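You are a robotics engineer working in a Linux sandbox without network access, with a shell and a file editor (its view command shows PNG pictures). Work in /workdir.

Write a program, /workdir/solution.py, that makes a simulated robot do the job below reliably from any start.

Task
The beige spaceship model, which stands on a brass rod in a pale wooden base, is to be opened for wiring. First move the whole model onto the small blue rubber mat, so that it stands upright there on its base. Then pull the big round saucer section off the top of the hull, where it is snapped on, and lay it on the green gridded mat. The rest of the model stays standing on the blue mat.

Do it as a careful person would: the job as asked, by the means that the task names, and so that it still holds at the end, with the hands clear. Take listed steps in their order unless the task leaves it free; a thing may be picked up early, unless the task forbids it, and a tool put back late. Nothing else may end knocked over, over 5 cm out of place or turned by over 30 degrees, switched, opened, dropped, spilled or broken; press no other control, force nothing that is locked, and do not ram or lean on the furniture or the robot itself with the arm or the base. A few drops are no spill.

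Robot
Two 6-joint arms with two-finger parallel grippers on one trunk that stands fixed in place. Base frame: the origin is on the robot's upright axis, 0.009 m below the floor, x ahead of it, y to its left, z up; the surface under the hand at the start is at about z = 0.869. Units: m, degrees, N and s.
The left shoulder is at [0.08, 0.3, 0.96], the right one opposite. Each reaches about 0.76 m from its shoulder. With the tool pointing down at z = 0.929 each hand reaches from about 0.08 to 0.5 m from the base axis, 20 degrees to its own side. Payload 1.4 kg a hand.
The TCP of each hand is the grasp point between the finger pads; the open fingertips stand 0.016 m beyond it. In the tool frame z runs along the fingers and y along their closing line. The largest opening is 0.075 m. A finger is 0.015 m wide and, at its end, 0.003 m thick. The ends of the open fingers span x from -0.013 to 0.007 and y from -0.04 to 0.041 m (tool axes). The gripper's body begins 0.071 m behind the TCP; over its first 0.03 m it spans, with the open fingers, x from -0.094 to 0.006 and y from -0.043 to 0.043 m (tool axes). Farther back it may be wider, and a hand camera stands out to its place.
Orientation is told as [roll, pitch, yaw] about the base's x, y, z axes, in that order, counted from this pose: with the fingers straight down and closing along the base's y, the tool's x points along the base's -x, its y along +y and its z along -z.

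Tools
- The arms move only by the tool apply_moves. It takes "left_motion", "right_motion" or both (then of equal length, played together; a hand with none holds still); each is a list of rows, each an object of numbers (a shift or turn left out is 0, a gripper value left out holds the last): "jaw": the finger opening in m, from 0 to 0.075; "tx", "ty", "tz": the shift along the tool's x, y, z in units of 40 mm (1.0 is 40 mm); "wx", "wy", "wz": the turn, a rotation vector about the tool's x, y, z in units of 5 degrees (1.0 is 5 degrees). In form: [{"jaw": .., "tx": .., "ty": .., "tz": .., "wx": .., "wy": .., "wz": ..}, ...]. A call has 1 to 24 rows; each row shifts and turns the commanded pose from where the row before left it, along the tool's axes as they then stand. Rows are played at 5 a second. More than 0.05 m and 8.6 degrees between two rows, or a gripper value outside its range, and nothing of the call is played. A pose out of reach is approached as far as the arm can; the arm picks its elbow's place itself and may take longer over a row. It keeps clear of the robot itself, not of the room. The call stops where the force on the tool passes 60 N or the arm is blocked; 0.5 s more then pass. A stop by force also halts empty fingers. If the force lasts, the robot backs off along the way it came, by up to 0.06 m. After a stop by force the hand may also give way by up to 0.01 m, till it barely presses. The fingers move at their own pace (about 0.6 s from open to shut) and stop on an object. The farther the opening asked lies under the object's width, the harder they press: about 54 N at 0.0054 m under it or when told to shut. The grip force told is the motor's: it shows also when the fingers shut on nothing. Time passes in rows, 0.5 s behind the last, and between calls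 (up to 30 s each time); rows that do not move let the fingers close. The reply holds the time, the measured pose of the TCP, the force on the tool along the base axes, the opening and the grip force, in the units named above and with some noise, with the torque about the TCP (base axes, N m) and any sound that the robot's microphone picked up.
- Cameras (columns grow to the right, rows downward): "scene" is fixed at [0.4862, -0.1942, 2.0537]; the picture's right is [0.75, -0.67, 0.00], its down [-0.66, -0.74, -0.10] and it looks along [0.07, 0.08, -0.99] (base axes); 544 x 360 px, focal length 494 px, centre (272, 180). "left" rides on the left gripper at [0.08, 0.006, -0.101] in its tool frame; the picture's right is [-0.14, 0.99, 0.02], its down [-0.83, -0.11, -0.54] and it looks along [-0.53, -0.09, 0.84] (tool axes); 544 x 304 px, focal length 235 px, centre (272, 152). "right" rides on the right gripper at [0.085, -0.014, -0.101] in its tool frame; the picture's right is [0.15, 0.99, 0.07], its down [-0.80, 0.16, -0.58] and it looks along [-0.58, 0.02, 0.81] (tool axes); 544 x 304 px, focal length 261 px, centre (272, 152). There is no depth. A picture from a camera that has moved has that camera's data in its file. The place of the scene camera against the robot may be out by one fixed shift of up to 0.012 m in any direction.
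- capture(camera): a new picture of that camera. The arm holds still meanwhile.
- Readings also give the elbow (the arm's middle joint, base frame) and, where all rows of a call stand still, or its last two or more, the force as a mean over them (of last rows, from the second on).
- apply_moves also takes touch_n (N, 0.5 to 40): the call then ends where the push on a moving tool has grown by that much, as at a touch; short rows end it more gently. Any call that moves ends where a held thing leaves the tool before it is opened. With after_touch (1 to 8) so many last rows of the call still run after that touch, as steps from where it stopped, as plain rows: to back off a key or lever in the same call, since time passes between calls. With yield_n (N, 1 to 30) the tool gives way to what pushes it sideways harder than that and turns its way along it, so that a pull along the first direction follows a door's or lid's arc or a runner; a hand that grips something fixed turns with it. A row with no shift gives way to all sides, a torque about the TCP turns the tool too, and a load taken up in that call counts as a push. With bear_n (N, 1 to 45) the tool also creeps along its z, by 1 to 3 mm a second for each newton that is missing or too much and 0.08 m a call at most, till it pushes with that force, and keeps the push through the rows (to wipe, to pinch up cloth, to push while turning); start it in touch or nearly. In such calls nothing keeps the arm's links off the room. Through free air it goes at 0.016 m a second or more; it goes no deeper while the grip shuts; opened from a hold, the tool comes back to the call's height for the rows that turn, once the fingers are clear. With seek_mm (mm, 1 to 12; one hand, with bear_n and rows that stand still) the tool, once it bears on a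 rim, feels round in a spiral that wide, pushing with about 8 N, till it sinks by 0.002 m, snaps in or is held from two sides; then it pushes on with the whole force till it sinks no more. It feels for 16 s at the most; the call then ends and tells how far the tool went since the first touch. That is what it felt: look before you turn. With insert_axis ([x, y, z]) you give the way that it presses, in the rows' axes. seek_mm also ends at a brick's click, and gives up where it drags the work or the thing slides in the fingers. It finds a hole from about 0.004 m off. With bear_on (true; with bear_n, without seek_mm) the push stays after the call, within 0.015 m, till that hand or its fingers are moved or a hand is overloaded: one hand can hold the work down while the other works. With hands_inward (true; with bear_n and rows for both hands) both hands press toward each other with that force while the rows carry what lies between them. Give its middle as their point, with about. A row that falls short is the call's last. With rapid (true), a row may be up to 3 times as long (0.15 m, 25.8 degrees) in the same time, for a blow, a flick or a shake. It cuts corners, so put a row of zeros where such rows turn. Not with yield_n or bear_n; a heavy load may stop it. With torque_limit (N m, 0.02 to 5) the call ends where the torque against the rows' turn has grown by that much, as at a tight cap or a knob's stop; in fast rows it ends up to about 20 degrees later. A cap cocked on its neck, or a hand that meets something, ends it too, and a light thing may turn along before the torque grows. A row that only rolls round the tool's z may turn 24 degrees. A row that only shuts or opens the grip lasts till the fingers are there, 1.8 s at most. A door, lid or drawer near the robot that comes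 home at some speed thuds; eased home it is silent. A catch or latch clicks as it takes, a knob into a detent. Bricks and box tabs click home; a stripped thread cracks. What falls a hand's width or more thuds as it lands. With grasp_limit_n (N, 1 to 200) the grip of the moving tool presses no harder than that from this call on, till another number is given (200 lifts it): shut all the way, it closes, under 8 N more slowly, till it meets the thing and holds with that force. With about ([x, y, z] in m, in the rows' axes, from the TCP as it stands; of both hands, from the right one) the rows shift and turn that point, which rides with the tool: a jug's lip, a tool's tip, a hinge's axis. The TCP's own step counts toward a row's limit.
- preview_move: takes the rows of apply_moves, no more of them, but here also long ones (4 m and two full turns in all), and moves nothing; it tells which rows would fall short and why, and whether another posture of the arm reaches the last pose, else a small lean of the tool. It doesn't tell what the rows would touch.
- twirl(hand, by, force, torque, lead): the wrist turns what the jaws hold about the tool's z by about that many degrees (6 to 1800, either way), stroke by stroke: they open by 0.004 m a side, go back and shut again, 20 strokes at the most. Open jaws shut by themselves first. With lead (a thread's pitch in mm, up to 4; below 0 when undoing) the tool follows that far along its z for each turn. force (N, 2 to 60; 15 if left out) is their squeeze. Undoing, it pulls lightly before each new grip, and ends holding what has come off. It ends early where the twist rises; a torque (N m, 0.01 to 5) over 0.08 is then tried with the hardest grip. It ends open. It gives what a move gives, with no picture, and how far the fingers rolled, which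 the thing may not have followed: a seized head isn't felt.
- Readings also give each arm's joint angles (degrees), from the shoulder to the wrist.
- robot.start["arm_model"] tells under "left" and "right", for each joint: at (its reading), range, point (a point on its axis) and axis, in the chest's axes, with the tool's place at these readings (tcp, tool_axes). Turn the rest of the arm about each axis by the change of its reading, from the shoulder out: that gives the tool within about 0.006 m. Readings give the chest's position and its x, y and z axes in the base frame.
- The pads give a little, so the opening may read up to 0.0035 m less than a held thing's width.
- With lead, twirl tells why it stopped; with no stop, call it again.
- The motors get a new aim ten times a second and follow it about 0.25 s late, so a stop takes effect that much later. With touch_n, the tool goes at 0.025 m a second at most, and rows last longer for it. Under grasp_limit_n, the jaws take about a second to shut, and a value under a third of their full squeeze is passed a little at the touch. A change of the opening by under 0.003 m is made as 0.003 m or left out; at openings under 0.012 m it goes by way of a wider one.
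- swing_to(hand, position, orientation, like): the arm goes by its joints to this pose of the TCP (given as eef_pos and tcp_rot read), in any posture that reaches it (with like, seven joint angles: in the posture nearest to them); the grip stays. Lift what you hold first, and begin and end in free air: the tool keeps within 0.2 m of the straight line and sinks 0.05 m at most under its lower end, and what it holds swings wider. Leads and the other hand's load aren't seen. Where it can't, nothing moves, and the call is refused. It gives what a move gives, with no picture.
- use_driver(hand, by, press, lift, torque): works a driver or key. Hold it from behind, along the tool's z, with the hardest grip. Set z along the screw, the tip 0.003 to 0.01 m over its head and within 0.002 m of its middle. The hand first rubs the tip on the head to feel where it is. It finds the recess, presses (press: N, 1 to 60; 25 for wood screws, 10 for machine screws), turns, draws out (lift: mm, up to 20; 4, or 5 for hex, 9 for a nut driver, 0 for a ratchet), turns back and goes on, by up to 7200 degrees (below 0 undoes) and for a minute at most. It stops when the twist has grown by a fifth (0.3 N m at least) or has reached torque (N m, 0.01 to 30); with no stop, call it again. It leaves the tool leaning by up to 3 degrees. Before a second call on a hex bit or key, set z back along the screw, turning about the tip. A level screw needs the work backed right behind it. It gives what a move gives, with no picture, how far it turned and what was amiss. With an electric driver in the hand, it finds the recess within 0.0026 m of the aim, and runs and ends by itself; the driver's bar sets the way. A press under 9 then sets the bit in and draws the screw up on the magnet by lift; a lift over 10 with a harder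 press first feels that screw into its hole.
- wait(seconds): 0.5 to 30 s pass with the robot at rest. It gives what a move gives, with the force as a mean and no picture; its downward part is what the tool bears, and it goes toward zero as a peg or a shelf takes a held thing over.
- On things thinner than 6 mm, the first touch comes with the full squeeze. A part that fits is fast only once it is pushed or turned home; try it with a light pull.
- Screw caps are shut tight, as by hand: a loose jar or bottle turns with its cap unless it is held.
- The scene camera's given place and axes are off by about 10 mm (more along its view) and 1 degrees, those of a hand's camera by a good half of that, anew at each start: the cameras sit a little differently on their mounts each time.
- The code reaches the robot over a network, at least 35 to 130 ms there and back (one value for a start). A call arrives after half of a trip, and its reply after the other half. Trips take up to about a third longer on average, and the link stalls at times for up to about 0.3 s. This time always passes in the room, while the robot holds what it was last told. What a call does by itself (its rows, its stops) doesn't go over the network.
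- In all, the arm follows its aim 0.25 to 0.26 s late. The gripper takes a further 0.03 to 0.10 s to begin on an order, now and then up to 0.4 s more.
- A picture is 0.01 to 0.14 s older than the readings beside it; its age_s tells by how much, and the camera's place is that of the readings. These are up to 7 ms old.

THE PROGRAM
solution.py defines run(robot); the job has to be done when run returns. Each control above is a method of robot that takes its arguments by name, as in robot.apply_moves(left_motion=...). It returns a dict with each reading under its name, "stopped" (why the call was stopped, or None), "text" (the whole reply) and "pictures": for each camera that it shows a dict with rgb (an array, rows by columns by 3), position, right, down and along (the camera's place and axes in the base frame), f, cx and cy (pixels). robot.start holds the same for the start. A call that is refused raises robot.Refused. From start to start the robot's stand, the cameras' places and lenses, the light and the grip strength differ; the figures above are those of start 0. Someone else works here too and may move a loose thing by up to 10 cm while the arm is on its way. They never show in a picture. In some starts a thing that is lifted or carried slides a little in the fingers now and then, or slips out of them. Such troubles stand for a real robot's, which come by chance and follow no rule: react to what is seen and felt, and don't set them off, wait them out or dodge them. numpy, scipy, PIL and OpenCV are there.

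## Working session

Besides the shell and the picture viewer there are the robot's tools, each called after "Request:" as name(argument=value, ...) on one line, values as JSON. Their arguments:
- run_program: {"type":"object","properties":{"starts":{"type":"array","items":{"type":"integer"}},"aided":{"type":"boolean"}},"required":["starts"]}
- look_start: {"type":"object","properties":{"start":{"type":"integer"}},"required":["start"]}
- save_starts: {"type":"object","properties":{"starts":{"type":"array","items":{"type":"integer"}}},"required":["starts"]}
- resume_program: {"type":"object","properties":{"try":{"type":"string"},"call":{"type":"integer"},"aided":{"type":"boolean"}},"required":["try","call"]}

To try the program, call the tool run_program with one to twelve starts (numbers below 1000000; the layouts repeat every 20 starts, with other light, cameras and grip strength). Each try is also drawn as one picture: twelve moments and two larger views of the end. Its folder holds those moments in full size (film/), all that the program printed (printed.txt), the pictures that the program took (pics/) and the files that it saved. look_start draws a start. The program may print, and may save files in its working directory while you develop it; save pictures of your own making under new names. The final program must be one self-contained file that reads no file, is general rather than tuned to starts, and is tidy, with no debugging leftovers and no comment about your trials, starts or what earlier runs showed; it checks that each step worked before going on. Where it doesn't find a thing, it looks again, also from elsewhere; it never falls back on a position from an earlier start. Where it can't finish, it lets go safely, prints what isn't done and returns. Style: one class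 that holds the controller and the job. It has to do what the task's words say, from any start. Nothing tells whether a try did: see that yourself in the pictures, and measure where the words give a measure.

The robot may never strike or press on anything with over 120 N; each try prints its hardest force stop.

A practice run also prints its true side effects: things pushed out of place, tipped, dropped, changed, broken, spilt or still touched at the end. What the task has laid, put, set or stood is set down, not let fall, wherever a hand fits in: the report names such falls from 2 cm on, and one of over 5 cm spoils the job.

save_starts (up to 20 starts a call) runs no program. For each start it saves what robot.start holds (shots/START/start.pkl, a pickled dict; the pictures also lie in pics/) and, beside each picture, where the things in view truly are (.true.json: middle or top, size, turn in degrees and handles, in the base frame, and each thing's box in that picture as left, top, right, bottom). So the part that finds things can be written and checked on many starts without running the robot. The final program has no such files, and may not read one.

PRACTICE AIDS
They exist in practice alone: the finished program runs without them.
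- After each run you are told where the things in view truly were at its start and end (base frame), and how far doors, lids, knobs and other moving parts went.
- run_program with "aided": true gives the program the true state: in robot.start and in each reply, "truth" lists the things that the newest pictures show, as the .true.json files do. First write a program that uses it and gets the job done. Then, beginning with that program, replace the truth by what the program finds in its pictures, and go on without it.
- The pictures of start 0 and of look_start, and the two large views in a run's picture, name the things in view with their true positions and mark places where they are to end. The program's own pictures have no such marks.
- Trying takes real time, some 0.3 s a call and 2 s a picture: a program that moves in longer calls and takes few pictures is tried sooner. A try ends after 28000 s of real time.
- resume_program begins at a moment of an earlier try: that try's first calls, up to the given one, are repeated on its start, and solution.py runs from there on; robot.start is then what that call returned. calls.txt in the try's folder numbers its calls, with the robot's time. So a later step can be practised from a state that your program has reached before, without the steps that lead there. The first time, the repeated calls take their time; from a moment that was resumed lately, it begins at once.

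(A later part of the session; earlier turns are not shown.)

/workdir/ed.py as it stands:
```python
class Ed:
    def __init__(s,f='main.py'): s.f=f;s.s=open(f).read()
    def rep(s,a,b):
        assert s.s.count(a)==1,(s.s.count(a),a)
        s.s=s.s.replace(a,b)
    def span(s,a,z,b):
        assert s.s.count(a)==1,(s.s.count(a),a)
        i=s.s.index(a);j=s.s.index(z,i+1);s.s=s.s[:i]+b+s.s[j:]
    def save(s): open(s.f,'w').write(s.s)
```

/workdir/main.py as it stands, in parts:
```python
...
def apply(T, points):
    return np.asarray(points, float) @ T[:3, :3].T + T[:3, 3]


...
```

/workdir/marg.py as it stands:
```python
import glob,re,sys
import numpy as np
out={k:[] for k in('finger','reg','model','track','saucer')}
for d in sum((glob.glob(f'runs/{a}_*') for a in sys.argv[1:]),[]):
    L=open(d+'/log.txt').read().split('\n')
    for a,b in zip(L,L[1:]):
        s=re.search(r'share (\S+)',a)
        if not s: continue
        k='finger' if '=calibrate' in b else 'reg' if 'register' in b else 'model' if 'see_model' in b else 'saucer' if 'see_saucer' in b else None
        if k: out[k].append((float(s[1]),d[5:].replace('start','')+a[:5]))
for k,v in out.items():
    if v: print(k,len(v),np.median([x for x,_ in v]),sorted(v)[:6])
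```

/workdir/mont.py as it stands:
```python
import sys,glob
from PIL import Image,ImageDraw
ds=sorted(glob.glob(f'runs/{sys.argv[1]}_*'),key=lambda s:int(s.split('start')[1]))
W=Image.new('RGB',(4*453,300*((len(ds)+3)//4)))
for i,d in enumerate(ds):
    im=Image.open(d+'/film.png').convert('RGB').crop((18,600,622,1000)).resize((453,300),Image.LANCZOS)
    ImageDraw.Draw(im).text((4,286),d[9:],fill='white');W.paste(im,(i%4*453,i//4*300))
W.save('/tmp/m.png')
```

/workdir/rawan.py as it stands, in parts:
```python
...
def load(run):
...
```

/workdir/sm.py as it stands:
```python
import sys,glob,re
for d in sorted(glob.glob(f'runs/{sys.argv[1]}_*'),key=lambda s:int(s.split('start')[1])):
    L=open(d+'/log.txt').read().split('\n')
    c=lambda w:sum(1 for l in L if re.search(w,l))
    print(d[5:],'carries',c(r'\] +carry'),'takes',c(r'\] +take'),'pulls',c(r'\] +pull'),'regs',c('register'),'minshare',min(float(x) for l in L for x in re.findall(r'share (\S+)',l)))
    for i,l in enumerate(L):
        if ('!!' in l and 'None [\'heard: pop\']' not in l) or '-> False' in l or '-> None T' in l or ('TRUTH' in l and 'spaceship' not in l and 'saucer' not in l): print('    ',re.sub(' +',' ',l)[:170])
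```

View /tmp/m.png

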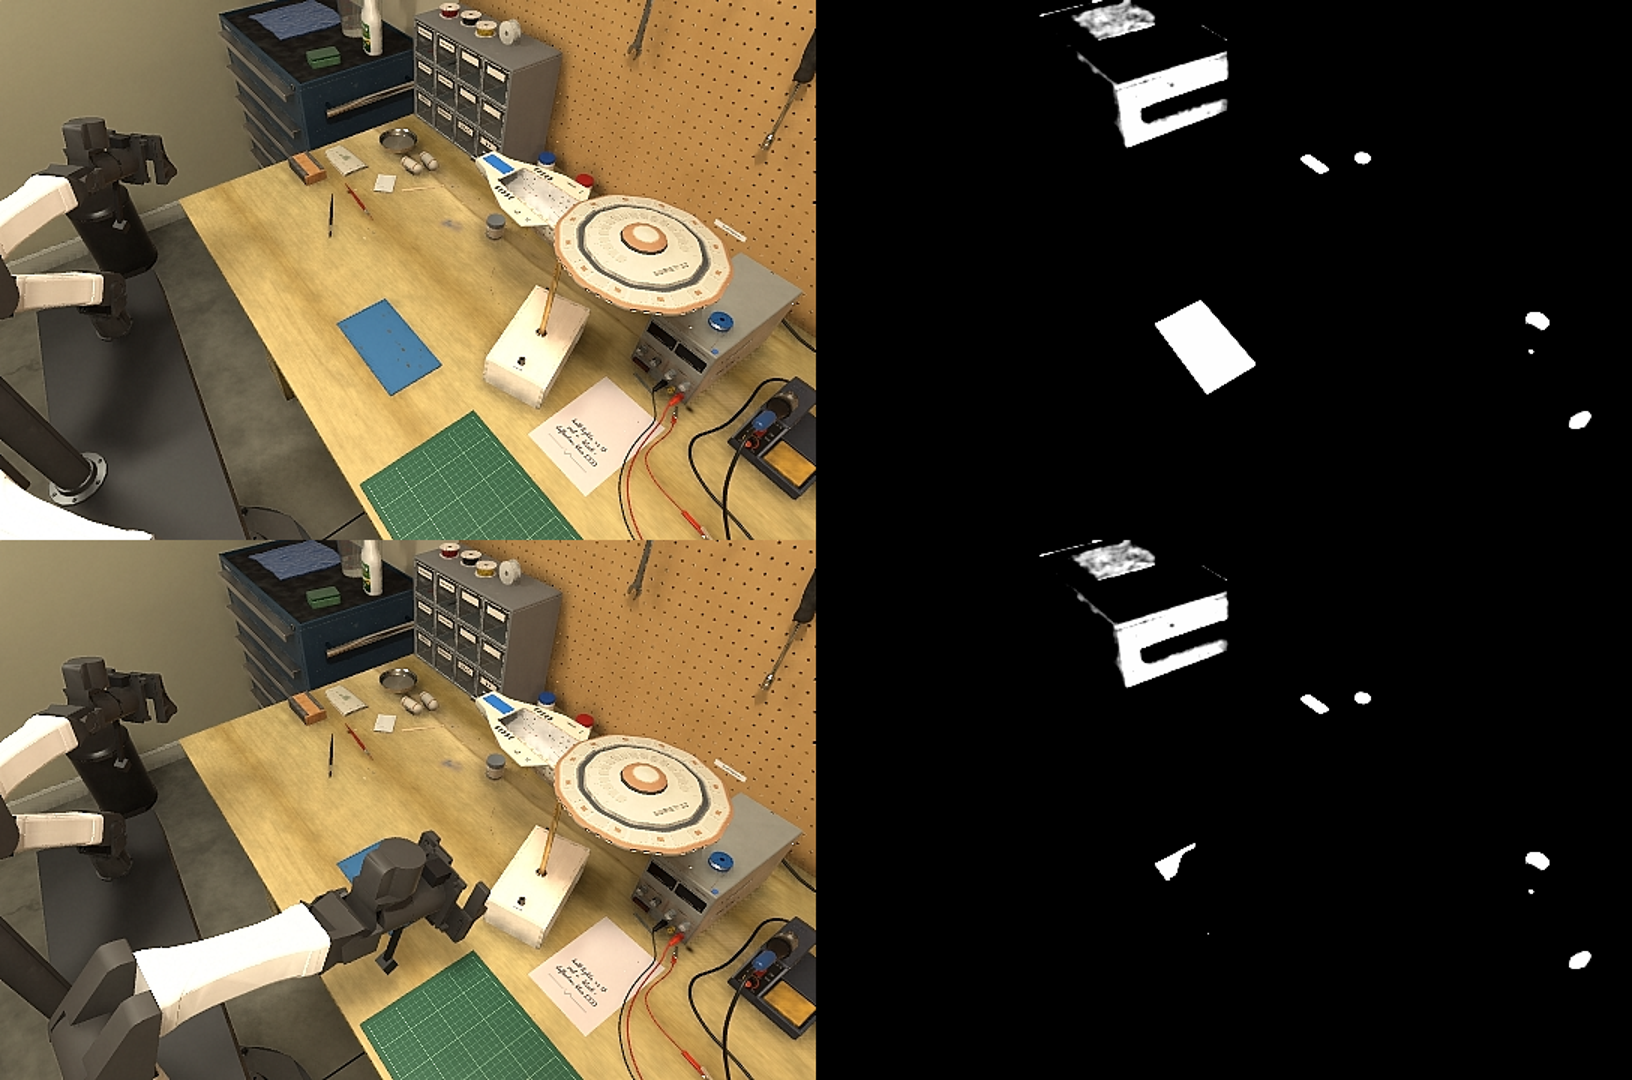

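```bash
cd /workdir && d=runs/036_start8707; ls $d | grep fit_ | tr '\n' ' '; grep -E "^\[ +7\]|^\[ 72\]|^\[138\]" $d/log.txt | sed 's/  */ /g'; python3 -c "
from PIL import Image
import glob,json
d='$d/'
fs=[sorted(glob.glob(d+f'fit_{n}_*'))[0] for n in ('007','072','138')]
W=Image.new('RGB',(1800,600))
W.paste(Image.open(fs[0]).crop((420,120,1020,720)),(0,0))
for i in (1,2): W.paste(Image.open(fs[i]).crop((280,120,880,720)),(600*i,0))
W.save('/tmp/m.png')
t=json.load(open('shots/8707/pics/000_scene.true.json'))
t=t['things'] if isinstance(t,dict) else t
for o in t:
    if any(w in o['name'] for w in ('mat','space','sauc')): print(o)
print(open('shots/8707/pics/000_scene.json').read())
"
```

```text
fit_003_01.jpg fit_006_02.jpg fit_007_03.jpg fit_009_04.jpg fit_010_05.jpg fit_013_06.jpg fit_014_07.jpg fit_015_08.jpg fit_017_09.jpg fit_018_10.jpg fit_021_11.jpg fit_022_12.jpg fit_025_13.jpg fit_026_14.jpg fit_030_15.jpg fit_031_16.jpg fit_035_17.jpg fit_036_18.jpg fit_040_19.jpg fit_041_20.jpg fit_050_21.jpg fit_050_22.jpg fit_053_23.jpg fit_053_24.jpg fit_055_25.jpg fit_055_26.jpg fit_057_27.jpg fit_057_28.jpg fit_059_29.jpg fit_059_30.jpg fit_061_31.jpg fit_061_32.jpg fit_063_33.jpg fit_063_34.jpg fit_067_35.jpg fit_067_36.jpg fit_072_37.jpg fit_076_38.jpg fit_077_39.jpg fit_080_40.jpg fit_081_41.jpg fit_083_42.jpg fit_084_43.jpg fit_087_44.jpg fit_088_45.jpg fit_091_46.jpg fit_092_47.jpg fit_096_48.jpg fit_097_49.jpg fit_100_50.jpg fit_103_51.jpg fit_105_52.jpg fit_108_53.jpg fit_121_54.jpg fit_123_55.jpg fit_129_56.jpg fit_129_57.jpg fit_138_58.jpg fit_138_59.jpg fit_138_60.jpg [ 7] search T[ 0.769 -0.179 0.84 ][ -0. -1.5 -85.8] share 0.83
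[ 7] see_model scene ns -> True T[ 0.769 -0.179 0.862][ 0. 0. -85.8] bench 0.8620 
[ 7] see_mat blue ns -> True [ 0.517 -0.034 94.878 1.01 ]
[ 7] see_mat green ns -> True [ 0.479 -0.395 94.76 1.049]
[ 7] =survey -> None 
[ 7] look_closely left
[ 72] fit T[ 0.532 -0.046 0.863][ -0. -0.1 -45.4] share 0.83 moved[1. 2. 1.][-0.1 -0. 0.2] 
[ 72] see_model scene ns -> True T[ 0.532 -0.046 0.863][ 0. 0. -45.4] bench 0.8590 
[ 72] see_mat blue ns -> True [ 0.514 -0.039 94.878 1.01 ]
[ 72] see_mat green ns -> True [ 0.481 -0.393 94.592 1.049]
[ 72] =survey -> None 
[ 72] open_model
[138] fit T[ 0.532 -0.043 0.862][ 0.1 -0.1 -46. ] share 0.82 moved[-0. 0. 0.][-0. -0.1 -0.8] 
[138] see_model scene ns -> True T[ 0.532 -0.043 0.862][ 0. 0. -46.] bench 0.8582 
[138] fit T[ 0.601 -0.124 1.227][ 2.2 -3.2 -43.4] share 0.23 moved[-9. 0. -3.][-0.7 -3.8 2.7] 
[138] fit T[ 0.486 -0.398 0.887][9.4 2.3 7.5] share 0.94 moved[-0. -0. 1.][ 0.8 -0.5 3.6] 
[138] see_saucer ns -> True T[ 0.486 -0.398 0.887][9.4 2.3 7.5]
[138] see_mat blue ns -> True [ 0.521 -0.017 95.081 1.01 ]
[138] see_mat green ns -> True [ 0.482 -0.393 94.592 1.049]
[138] =survey -> None 
[138] park right
[138] =park -> True 
[138] park left
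[138] =park -> True 
{'name': 'spaceship model', 'centre': [0.749, -0.131, 1.028], 'size': [0.326, 0.237, 0.345], 'yaw': -86.0, 'tilt': 0, 'foot_top_z': [0.855, 1.201], 'box': [314, 100, 394, 273]}
{'name': 'soldering mat', 'top': [0.521, -0.02, 0.859], 'size': [0.182, 0.097], 'yaw': -80.0}
{'name': 'green work mat', 'centre': [0.477, -0.394, 0.857], 'size': [0.322, 0.236, 0.003], 'yaw': -86.0, 'tilt': 0, 'foot_top_z': [0.855, 0.859], 'box': [240, 281, 389, 360]}
{'name': 'silicone soldering mat', 'centre': [0.521, -0.02, 0.858], 'size': [0.204, 0.118, 0.005], 'yaw': -86.0, 'tilt': 0, 'foot_top_z': [0.855, 0.86], 'box': [224, 199, 295, 252]}
{"position": [0.2561, -0.5668, 1.7192], "right": [0.8675, -0.4974, 0.0], "down": [-0.3658, -0.638, -0.6777], "along": [0.3371, 0.5879, -0.7354], "f": 356.6, "cx": 272.0, "cy": 180.0, "age_s": 0.062}
```

View /tmp/m.png

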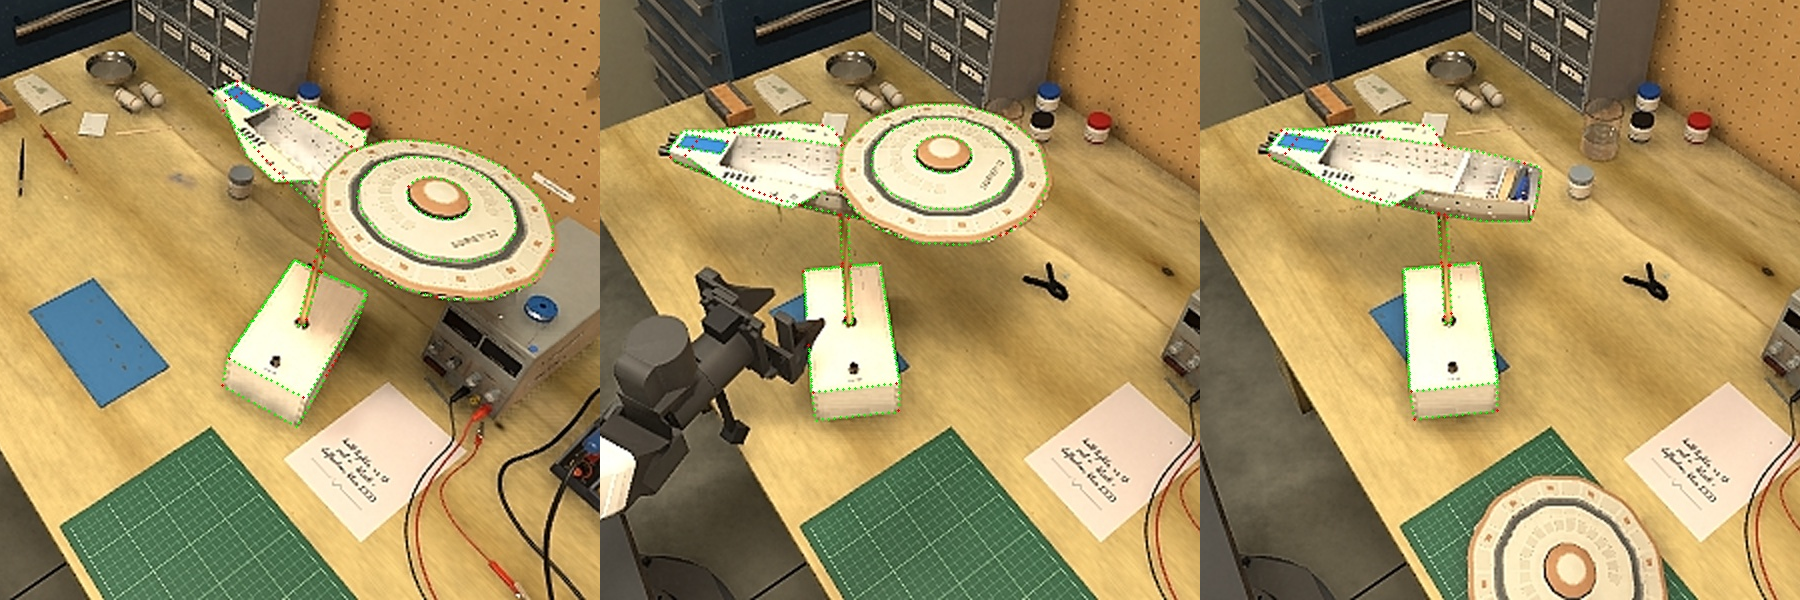

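```bash
cd /workdir && python3 - <<'EOF'
from ed import Ed
e=Ed()
e.rep('''            self.scene_fix = self.model @ np.linalg.inv(T)
''','''            self.scene_fix = self.model @ np.linalg.inv(T)
            view.eye, view.axes = apply(self.scene_fix, view.eye), self.scene_fix[:3, :3] @ view.axes
''')
e.rep('''        """Find the standing model in a view: near its last place, else anywhere on the bench."""
''','''        """Find the standing model in a view: near its last place, else anywhere on the bench.

        Its first sight levels the scene camera, and the view with it.
        """
''')
e.save()
EOF
cat main.py dbg.py > solution.py
```

```text
(no output)
```

Request:
save_starts(starts=[207,227,247,267,208,228,248,211,231,251,215,235,255,275,217,237,257,277,295,297])

```text
shots/207: start.pkl, pics/000_scene.true.json, pics/000_right.true.json, pics/000_left.true.json
shots/227: start.pkl, pics/000_scene.true.json, pics/000_right.true.json, pics/000_left.true.json
shots/247: start.pkl, pics/000_scene.true.json, pics/000_right.true.json, pics/000_left.true.json
shots/267: start.pkl, pics/000_scene.true.json, pics/000_right.true.json, pics/000_left.true.json
shots/208: start.pkl, pics/000_scene.true.json, pics/000_right.true.json, pics/000_left.true.json
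shots/228: start.pkl, pics/000_scene.true.json, pics/000_right.true.json, pics/000_left.true.json
shots/248: start.pkl, pics/000_scene.true.json, pics/000_right.true.json, pics/000_left.true.json
shots/211: start.pkl, pics/000_scene.true.json, pics/000_right.true.json, pics/000_left.true.json
shots/231: start.pkl, pics/000_scene.true.json, pics/000_right.true.json, pics/000_left.true.json
shots/251: start.pkl, pics/000_scene.true.json, pics/000_right.true.json, pics/000_left.true.json
shots/215: start.pkl, pics/000_scene.true.json, pics/000_right.true.json, pics/000_left.true.json
shots/235: start.pkl, pics/000_scene.true.json, pics/000_right.true.json, pics/000_left.true.json
shots/255: start.pkl, pics/000_scene.true.json, pics/000_right.true.json, pics/000_left.true.json
shots/275: start.pkl, pics/000_scene.true.json, pics/000_right.true.json, pics/000_left.true.json
shots/217: start.pkl, pics/000_scene.true.json, pics/000_right.true.json, pics/000_left.true.json
shots/237: start.pkl, pics/000_scene.true.json, pics/000_right.true.json, pics/000_left.true.json
shots/257: start.pkl, pics/000_scene.true.json, pics/000_right.true.json, pics/000_left.true.json
shots/277: start.pkl, pics/000_scene.true.json, pics/000_right.true.json, pics/000_left.true.json
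shots/295: start.pkl, pics/000_scene.true.json, pics/000_right.true.json, pics/000_left.true.json
shots/297: start.pkl, pics/000_scene.true.json, pics/000_right.true.json, pics/000_left.true.json
```

Request:
save_starts(starts=[300,301,302,303,304,305,306,307,308,309,310,311,312,313,314,315,316,317,318,319])

```text
shots/300: start.pkl, pics/000_scene.true.json, pics/000_right.true.json, pics/000_left.true.json
shots/301: start.pkl, pics/000_scene.true.json, pics/000_right.true.json, pics/000_left.true.json
shots/302: start.pkl, pics/000_scene.true.json, pics/000_right.true.json, pics/000_left.true.json
shots/303: start.pkl, pics/000_scene.true.json, pics/000_right.true.json, pics/000_left.true.json
shots/304: start.pkl, pics/000_scene.true.json, pics/000_right.true.json, pics/000_left.true.json
shots/305: start.pkl, pics/000_scene.true.json, pics/000_right.true.json, pics/000_left.true.json
shots/306: start.pkl, pics/000_scene.true.json, pics/000_right.true.json, pics/000_left.true.json
shots/307: start.pkl, pics/000_scene.true.json, pics/000_right.true.json, pics/000_left.true.json
shots/308: start.pkl, pics/000_scene.true.json, pics/000_right.true.json, pics/000_left.true.json
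shots/309: start.pkl, pics/000_scene.true.json, pics/000_right.true.json, pics/000_left.true.json
shots/310: start.pkl, pics/000_scene.true.json, pics/000_right.true.json, pics/000_left.true.json
shots/311: start.pkl, pics/000_scene.true.json, pics/000_right.true.json, pics/000_left.true.json
shots/312: start.pkl, pics/000_scene.true.json, pics/000_right.true.json, pics/000_left.true.json
shots/313: start.pkl, pics/000_scene.true.json, pics/000_right.true.json, pics/000_left.true.json
shots/314: start.pkl, pics/000_scene.true.json, pics/000_right.true.json, pics/000_left.true.json
shots/315: start.pkl, pics/000_scene.true.json, pics/000_right.true.json, pics/000_left.true.json
shots/316: start.pkl, pics/000_scene.true.json, pics/000_right.true.json, pics/000_left.true.json
shots/317: start.pkl, pics/000_scene.true.json, pics/000_right.true.json, pics/000_left.true.json
shots/318: start.pkl, pics/000_scene.true.json, pics/000_right.true.json, pics/000_left.true.json
shots/319: start.pkl, pics/000_scene.true.json, pics/000_right.true.json, pics/000_left.true.json
```

Request:
save_starts(starts=[320,321,322,323,324,325,326,327,328,329,330,331,332,333,334,335,336,337,338,339])

```text
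shots/320: start.pkl, pics/000_scene.true.json, pics/000_right.true.json, pics/000_left.true.json
shots/321: start.pkl, pics/000_scene.true.json, pics/000_right.true.json, pics/000_left.true.json
shots/322: start.pkl, pics/000_scene.true.json, pics/000_right.true.json, pics/000_left.true.json
shots/323: start.pkl, pics/000_scene.true.json, pics/000_right.true.json, pics/000_left.true.json
shots/324: start.pkl, pics/000_scene.true.json, pics/000_right.true.json, pics/000_left.true.json
shots/325: start.pkl, pics/000_scene.true.json, pics/000_right.true.json, pics/000_left.true.json
shots/326: start.pkl, pics/000_scene.true.json, pics/000_right.true.json, pics/000_left.true.json
shots/327: start.pkl, pics/000_scene.true.json, pics/000_right.true.json, pics/000_left.true.json
shots/328: start.pkl, pics/000_scene.true.json, pics/000_right.true.json, pics/000_left.true.json
shots/329: start.pkl, pics/000_scene.true.json, pics/000_right.true.json, pics/000_left.true.json
shots/330: start.pkl, pics/000_scene.true.json, pics/000_right.true.json, pics/000_left.true.json
shots/331: start.pkl, pics/000_scene.true.json, pics/000_right.true.json, pics/000_left.true.json
shots/332: start.pkl, pics/000_scene.true.json, pics/000_right.true.json, pics/000_left.true.json
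shots/333: start.pkl, pics/000_scene.true.json, pics/000_right.true.json, pics/000_left.true.json
shots/334: start.pkl, pics/000_scene.true.json, pics/000_right.true.json, pics/000_left.true.json
shots/335: start.pkl, pics/000_scene.true.json, pics/000_right.true.json, pics/000_left.true.json
shots/336: start.pkl, pics/000_scene.true.json, pics/000_right.true.json, pics/000_left.true.json
shots/337: start.pkl, pics/000_scene.true.json, pics/000_right.true.json, pics/000_left.true.json
shots/338: start.pkl, pics/000_scene.true.json, pics/000_right.true.json, pics/000_left.true.json
shots/339: start.pkl, pics/000_scene.true.json, pics/000_right.true.json, pics/000_left.true.json
```

```bash
cd /workdir && python3 -c "
import glob,json,numpy as np
for f in sorted(glob.glob('shots/*/pics/000_scene.json')):
    s=int(f.split('/')[1]); j=json.load(open(f)); t=np.degrees(np.arccos(-j['along'][2]))
    if s>=200 and t>29: print(s,s%20,np.round(j['position'],2),round(t),round(j['f']))
"
```

```text
215 15 [0.85 0.66 1.62] 61 461
235 15 [0.99 0.34 1.81] 45 494
237 17 [1.07 0.33 1.79] 46 494
295 15 [0.28 0.22 1.95] 30 438
327 7 [0.31 0.94 1.88] 57 494
336 16 [1.07 0.39 1.78] 48 494
8707 7 [ 0.26 -0.57  1.72] 43 357
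```

Request:
run_program(starts=[215,235,237,327,336,8707])

```text
start 215: the program ran to its end; ended at 211 s after 120 calls; force stops 0; side effects: none; picture: runs/041_start215/film.png
truly, at the start (base frame, m): spaceship model middle [0.735, -0.141, 1.03], turned -87.0 degrees; soldering mat top [0.507, -0.028, 0.86], turned -81.0 degrees; green work mat middle [0.459, -0.401, 0.859], turned -87.0 degrees; soft dusting brush middle [0.572, 0.395, 0.861], turned -64.0 degrees; silicone soldering mat middle [0.507, -0.028, 0.859], turned -87.0 degrees; wiring note middle [0.726, -0.376, 0.857], its own corners [[0.621, -0.319, 0.857], [0.631, -0.449, 0.857], [0.831, -0.434, 0.857], [0.821, -0.304, 0.857]], 100% lying open; sanding block middle [0.601, 0.589, 0.872], turned -87.0 degrees; black lead middle [0.707, -0.53, 0.861]; red lead middle [0.71, -0.541, 0.861]; hull cover middle [0.711, 0.585, 0.862], turned -87.0 degrees; red clip lead middle [0.786, -0.503, 0.861]
truly, at the end (base frame, m): spaceship model middle [0.486, -0.002, 1.034], turned -47.0 degrees; saucer section middle [0.459, -0.415, 0.883], turned -75.0 degrees; green work mat middle [0.459, -0.401, 0.859], turned -87.0 degrees
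truly, parts that move: clamp lever turns from 0 (shut) to 42 (open) degrees: -0 at the start, -0 to -0 on the way, -0 at the end; fine current knob turns from 0 (shut) to 300 (open) degrees: 0 at the start, 0 to 0 on the way, 0 at the end; current knob turns from 0 (shut) to 300 (open) degrees: 150 at the start, 150 to 150 on the way, 150 at the end; voltage knob turns from 0 (shut) to 300 (open) degrees: 0 at the start, 0 to 0 on the way, 0 at the end; fine voltage knob turns from 0 (shut) to 300 (open) degrees: 0 at the start, 0 to 0 on the way, 0 at the end; power button slides from 0 (shut) to 4 (open) mm: -0 at the start, -0 to -0 on the way, -0 at the end
Done.
time 210.7

start 235: the program ran to its end; ended at 201 s after 120 calls; force stops 0; side effects: none; picture: runs/041_start235/film.png
truly, at the start (base frame, m): spaceship model middle [0.735, -0.141, 1.03], turned -87.0 degrees; soldering mat top [0.507, -0.028, 0.86], turned -81.0 degrees; green work mat middle [0.459, -0.401, 0.859], turned -87.0 degrees; red paint brush middle [0.598, 0.421, 0.861], turned -63.0 degrees; silicone soldering mat middle [0.507, -0.028, 0.859], turned -87.0 degrees; wiring note middle [0.726, -0.376, 0.857], its own corners [[0.621, -0.319, 0.857], [0.631, -0.449, 0.857], [0.831, -0.434, 0.857], [0.821, -0.304, 0.857]], 100% lying open; sanding block middle [0.601, 0.589, 0.872], turned -87.0 degrees; black lead middle [0.707, -0.53, 0.861]; red lead middle [0.71, -0.541, 0.861]; hull cover middle [0.711, 0.585, 0.862], turned -87.0 degrees; red clip lead middle [0.786, -0.503, 0.861]
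truly, at the end (base frame, m): spaceship model middle [0.483, -0.004, 1.034], turned -47.0 degrees; saucer section middle [0.46, -0.419, 0.883], turned -75.0 degrees; green work mat middle [0.459, -0.401, 0.859], turned -87.0 degrees
truly, parts that move: fine current knob turns from 0 (shut) to 300 (open) degrees: 0 at the start, 0 to 0 on the way, 0 at the end; current knob turns from 0 (shut) to 300 (open) degrees: 150 at the start, 150 to 150 on the way, 150 at the end; fine voltage knob turns from 0 (shut) to 300 (open) degrees: 0 at the start, 0 to 0 on the way, 0 at the end; voltage knob turns from 0 (shut) to 300 (open) degrees: 0 at the start, 0 to 0 on the way, 0 at the end; clamp lever turns from 0 (shut) to 42 (open) degrees: -0 at the start, -0 to -0 on the way, -0 at the end
Done.
time 200.6

start 237: the program ran to its end; ended at 247 s after 152 calls; force stops 0; side effects: none; picture: runs/041_start237/film.png
truly, at the start (base frame, m): spaceship model middle [0.745, -0.131, 1.031], turned -96.0 degrees; soldering mat top [0.54, 0.02, 0.861], turned -90.0 degrees; green work mat middle [0.429, -0.34, 0.86], turned -96.0 degrees; wiring note middle [0.696, -0.361, 0.858], its own corners [[0.603, -0.287, 0.858], [0.59, -0.416, 0.858], [0.79, -0.435, 0.858], [0.802, -0.306, 0.858]], 100% lying open; silicone soldering mat middle [0.54, 0.02, 0.861], turned -96.0 degrees; black lead middle [0.651, -0.509, 0.862]; red lead middle [0.657, -0.517, 0.862]; soft dusting brush middle [0.676, 0.502, 0.862], turned -88.0 degrees; red clip lead middle [0.723, -0.464, 0.86]; long crocodile clip middle [0.679, -0.544, 0.86], turned -80.0 degrees; red paint brush middle [0.759, 0.421, 0.862], turned -110.0 degrees
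truly, at the end (base frame, m): spaceship model middle [0.521, 0.049, 1.036], turned -54.0 degrees; saucer section middle [0.44, -0.347, 0.884], turned -65.0 degrees; green work mat middle [0.429, -0.34, 0.86], turned -96.0 degrees; black lead middle [0.651, -0.509, 0.862]; red lead middle [0.657, -0.517, 0.862]; barrel plug middle [0.607, -0.733, 0.864], turned -161.0 degrees
truly, parts that move: clamp lever turns from 0 (shut) to 42 (open) degrees: -0 at the start, -0 to -0 on the way, -0 at the end; fine current knob turns from 0 (shut) to 300 (open) degrees: 0 at the start, 0 to 0 on the way, 0 at the end; current knob turns from 0 (shut) to 300 (open) degrees: 150 at the start, 150 to 150 on the way, 150 at the end; fine voltage knob turns from 0 (shut) to 300 (open) degrees: 0 at the start, 0 to 0 on the way, 0 at the end; voltage knob turns from 0 (shut) to 300 (open) degrees: 0 at the start, 0 to 0 on the way, 0 at the end
Done.
time 247.2

start 327: the program ran to its end; ended at 223 s after 137 calls; force stops 0; side effects: none; picture: runs/041_start327/film.png
truly, at the start (base frame, m): spaceship model middle [0.749, -0.131, 1.028], turned -86.0 degrees; soldering mat top [0.521, -0.02, 0.859], turned -80.0 degrees; green work mat middle [0.477, -0.394, 0.857], turned -86.0 degrees; soft dusting brush middle [0.587, 0.397, 0.859], turned -116.0 degrees; silicone soldering mat middle [0.521, -0.02, 0.858], turned -86.0 degrees; wiring note middle [0.743, -0.367, 0.856], its own corners [[0.637, -0.311, 0.856], [0.649, -0.44, 0.856], [0.848, -0.423, 0.856], [0.837, -0.293, 0.856]], 100% lying open; sanding block middle [0.608, 0.597, 0.87], turned -86.0 degrees; black lead middle [0.725, -0.521, 0.859]; red lead middle [0.729, -0.531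, 0.859]; hull cover middle [0.718, 0.595, 0.86], turned -86.0 degrees
truly, at the end (base frame, m): spaceship model middle [0.491, 0.009, 1.033], turned -45.0 degrees; saucer section middle [0.478, -0.414, 0.881], turned -73.0 degrees; green work mat middle [0.477, -0.394, 0.857], turned -86.0 degrees
truly, parts that move: clamp lever turns from 0 (shut) to 42 (open) degrees: -0 at the start, -0 to -0 on the way, -0 at the end; current knob turns from 0 (shut) to 300 (open) degrees: 150 at the start, 150 to 150 on the way, 150 at the end; fine voltage knob turns from 0 (shut) to 300 (open) degrees: 0 at the start, 0 to 0 on the way, 0 at the end; voltage knob turns from 0 (shut) to 300 (open) degrees: 0 at the start, 0 to 0 on the way, 0 at the end; fine current knob turns from 0 (shut) to 300 (open) degrees: 0 at the start, 0 to 0 on the way, 0 at the end; power button slides from 0 (shut) to 4 (open) mm: -0 at the start, -0 to -0 on the way, -0 at the end
Done.
time 222.9

start 336: the program ran to its end; ended at 217 s after 123 calls; force stops 0; side effects: none; picture: runs/041_start336/film.png
truly, at the start (base frame, m): spaceship model middle [0.743, -0.084, 1.037], turned -94.0 degrees; soldering mat top [0.533, 0.059, 0.868], turned -88.0 degrees; green work mat middle [0.435, -0.305, 0.866], turned -94.0 degrees; silicone soldering mat middle [0.533, 0.059, 0.867], turned -94.0 degrees; soft dusting brush middle [0.66, 0.529, 0.868], turned -73.0 degrees; wiring note middle [0.703, -0.316, 0.865], its own corners [[0.607, -0.246, 0.865], [0.599, -0.375, 0.865], [0.799, -0.387, 0.865], [0.806, -0.257, 0.865]], 100% lying open; black lead middle [0.663, -0.466, 0.868]; red lead middle [0.663, -0.48, 0.868]
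truly, at the end (base frame, m): spaceship model middle [0.513, 0.087, 1.042], turned -53.0 degrees; saucer section middle [0.443, -0.316, 0.89], turned -61.0 degrees; green work mat middle [0.435, -0.305, 0.866], turned -94.0 degrees; blue led board middle [0.512, -0.804, 0.869], turned -141.0 degrees; red lead middle [0.663, -0.48, 0.868]; barrel plug middle [0.627, -0.692, 0.87], turned -159.0 degrees; black lead middle [0.663, -0.466, 0.868]; strip of masking tape middle [0.452, 0.182, 1.213], turned -53.0 degrees
truly, parts that move: clamp lever turns from 0 (shut) to 42 (open) degrees: -0 at the start, -0 to -0 on the way, -0 at the end; fine current knob turns from 0 (shut) to 300 (open) degrees: 0 at the start, 0 to 0 on the way, 0 at the end; current knob turns from 0 (shut) to 300 (open) degrees: 150 at the start, 150 to 150 on the way, 150 at the end; fine voltage knob turns from 0 (shut) to 300 (open) degrees: 0 at the start, 0 to 0 on the way, 0 at the end; voltage knob turns from 0 (shut) to 300 (open) degrees: 0 at the start, 0 to 0 on the way, 0 at the end
Done.
time 216.4

start 8707: the program ran to its end; ended at 206 s after 137 calls; force stops 0; side effects: none; picture: runs/041_start8707/film.png
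truly, at the start (base frame, m): spaceship model middle [0.749, -0.131, 1.028], turned -86.0 degrees; soldering mat top [0.521, -0.02, 0.859], turned -80.0 degrees; green work mat middle [0.477, -0.394, 0.857], turned -86.0 degrees; soft dusting brush middle [0.587, 0.397, 0.859], turned -116.0 degrees; red paint brush middle [0.669, 0.411, 0.859], turned -92.0 degrees; silicone soldering mat middle [0.521, -0.02, 0.858], turned -86.0 degrees; wiring note middle [0.743, -0.367, 0.856], its own corners [[0.637, -0.311, 0.856], [0.649, -0.44, 0.856], [0.848, -0.423, 0.856], [0.837, -0.293, 0.856]], 100% lying open; sanding block middle [0.608, 0.597, 0.87], turned -86.0 degrees; ribbed paint test plate middle [0.763, 0.441, 0.858], turned -128.0 degrees; black lead middle [0.725, -0.521, 0.859]; red lead middle [0.729, -0.531, 0.859]; red clip lead middle [0.793, -0.461, 0.857]; hull cover middle [0.718, 0.595, 0.86], turned -86.0 degrees; long crocodile clip middle [0.762, -0.564, 0.858], turned -89.0 degrees; wooden stirring stick middle [0.84, 0.374, 0.856], turned -21.0 degrees
truly, at the end (base frame, m): spaceship model middle [0.493, 0.006, 1.033], turned -46.0 degrees; saucer section middle [0.479, -0.4, 0.881], turned -75.0 degrees; green work mat middle [0.477, -0.394, 0.857], turned -86.0 degrees; sanding block middle [0.608, 0.597, 0.87], turned -86.0 degrees
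truly, parts that move: fine current knob turns from 0 (shut) to 300 (open) degrees: 0 at the start, 0 to 0 on the way, 0 at the end; current knob turns from 0 (shut) to 300 (open) degrees: 150 at the start, 150 to 150 on the way, 150 at the end; fine voltage knob turns from 0 (shut) to 300 (open) degrees: 0 at the start, 0 to 0 on the way, 0 at the end; power button slides from 0 (shut) to 4 (open) mm: -0 at the start, -0 to -0 on the way, -0 at the end; voltage knob turns from 0 (shut) to 300 (open) degrees: 0 at the start, 0 to 0 on the way, 0 at the end; clamp lever turns from 0 (shut) to 42 (open) degrees: -0 at the start, -0 to -0 on the way, -0 at the end
Done.
time 205.7
```

```bash
cd /workdir; python3 sm.py 037; python3 marg.py 037; grep -c search runs/037_*/log.txt; python3 mont.py 037
```

```text
grep: runs/037_*/log.txt: No such file or directory
Traceback (most recent call last):
AttributeError: '_idat' object has no attribute 'fileno'

During handling of the above exception, another exception occurred:

Traceback (most recent call last):
  File "/workdir/mont.py", line 8, in <module>
    W.save('/tmp/m.png')
    ~~~~~~^^^^^^^^^^^^^^
ValueError: cannot write empty image
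```

View /tmp/m.png

```bash
cd /workdir && ls runs | tail -14 | tr '\n' ' '; echo; python3 sm.py 041; python3 marg.py 041; grep -c search runs/041_*/log.txt; python3 mont.py 041
```

```text
035_start8707 035_start9808 036_start108 036_start137 036_start15 036_start155 036_start37 036_start8707 041_start215 041_start235 041_start237 041_start327 041_start336 041_start8707 
041_start215 carries 1 takes 3 pulls 1 regs 14 minshare 0.19
     [111] see_saucer ns -> False T[ 0.471 -0.404 0.888][0. 0. 0.]
041_start235 carries 1 takes 3 pulls 1 regs 15 minshare 0.32
041_start237 carries 2 takes 4 pulls 1 regs 19 minshare 0.34
041_start327 carries 1 takes 3 pulls 1 regs 17 minshare 0.0
     [122] see_saucer ns -> False T[ 0.489 -0.401 0.885][0. 0. 0.]
     [133] see_saucer ns -> False T[ 0.489 -0.401 0.885][0. 0. 0.]
     [134] see_saucer ns -> False T[ 0.489 -0.401 0.885][0. 0. 0.]
041_start336 carries 1 takes 3 pulls 1 regs 15 minshare 0.25
041_start8707 carries 1 takes 3 pulls 1 regs 18 minshare 0.25
finger 12 0.715 [(0.6, '041_336[  6]'), (0.62, '041_8707[  6]'), (0.66, '041_235[  6]'), (0.68, '041_327[  3]'), (0.69, '041_215[  3]'), (0.7, '041_237[  3]')]
reg 98 0.78 [(0.66, '041_327[ 64]'), (0.66, '041_8707[ 76]'), (0.68, '041_237[103]'), (0.68, '041_336[ 83]'), (0.69, '041_8707[ 84]'), (0.7, '041_336[ 87]')]
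model 97 0.79 [(0.7, '041_215[ 30]'), (0.71, '041_215[  9]'), (0.71, '041_215[ 17]'), (0.71, '041_215[ 22]'), (0.72, '041_215[  7]'), (0.72, '041_215[ 13]')]
saucer 14 0.92 [(0.18, '041_327[122]'), (0.33, '041_327[133]'), (0.37, '041_327[134]'), (0.52, '041_215[111]'), (0.64, '041_215[120]'), (0.84, '041_327[136]')]
runs/041_start215/log.txt:1
runs/041_start235/log.txt:1
runs/041_start237/log.txt:1
runs/041_start327/log.txt:1
runs/041_start336/log.txt:1
runs/041_start8707/log.txt:1
```

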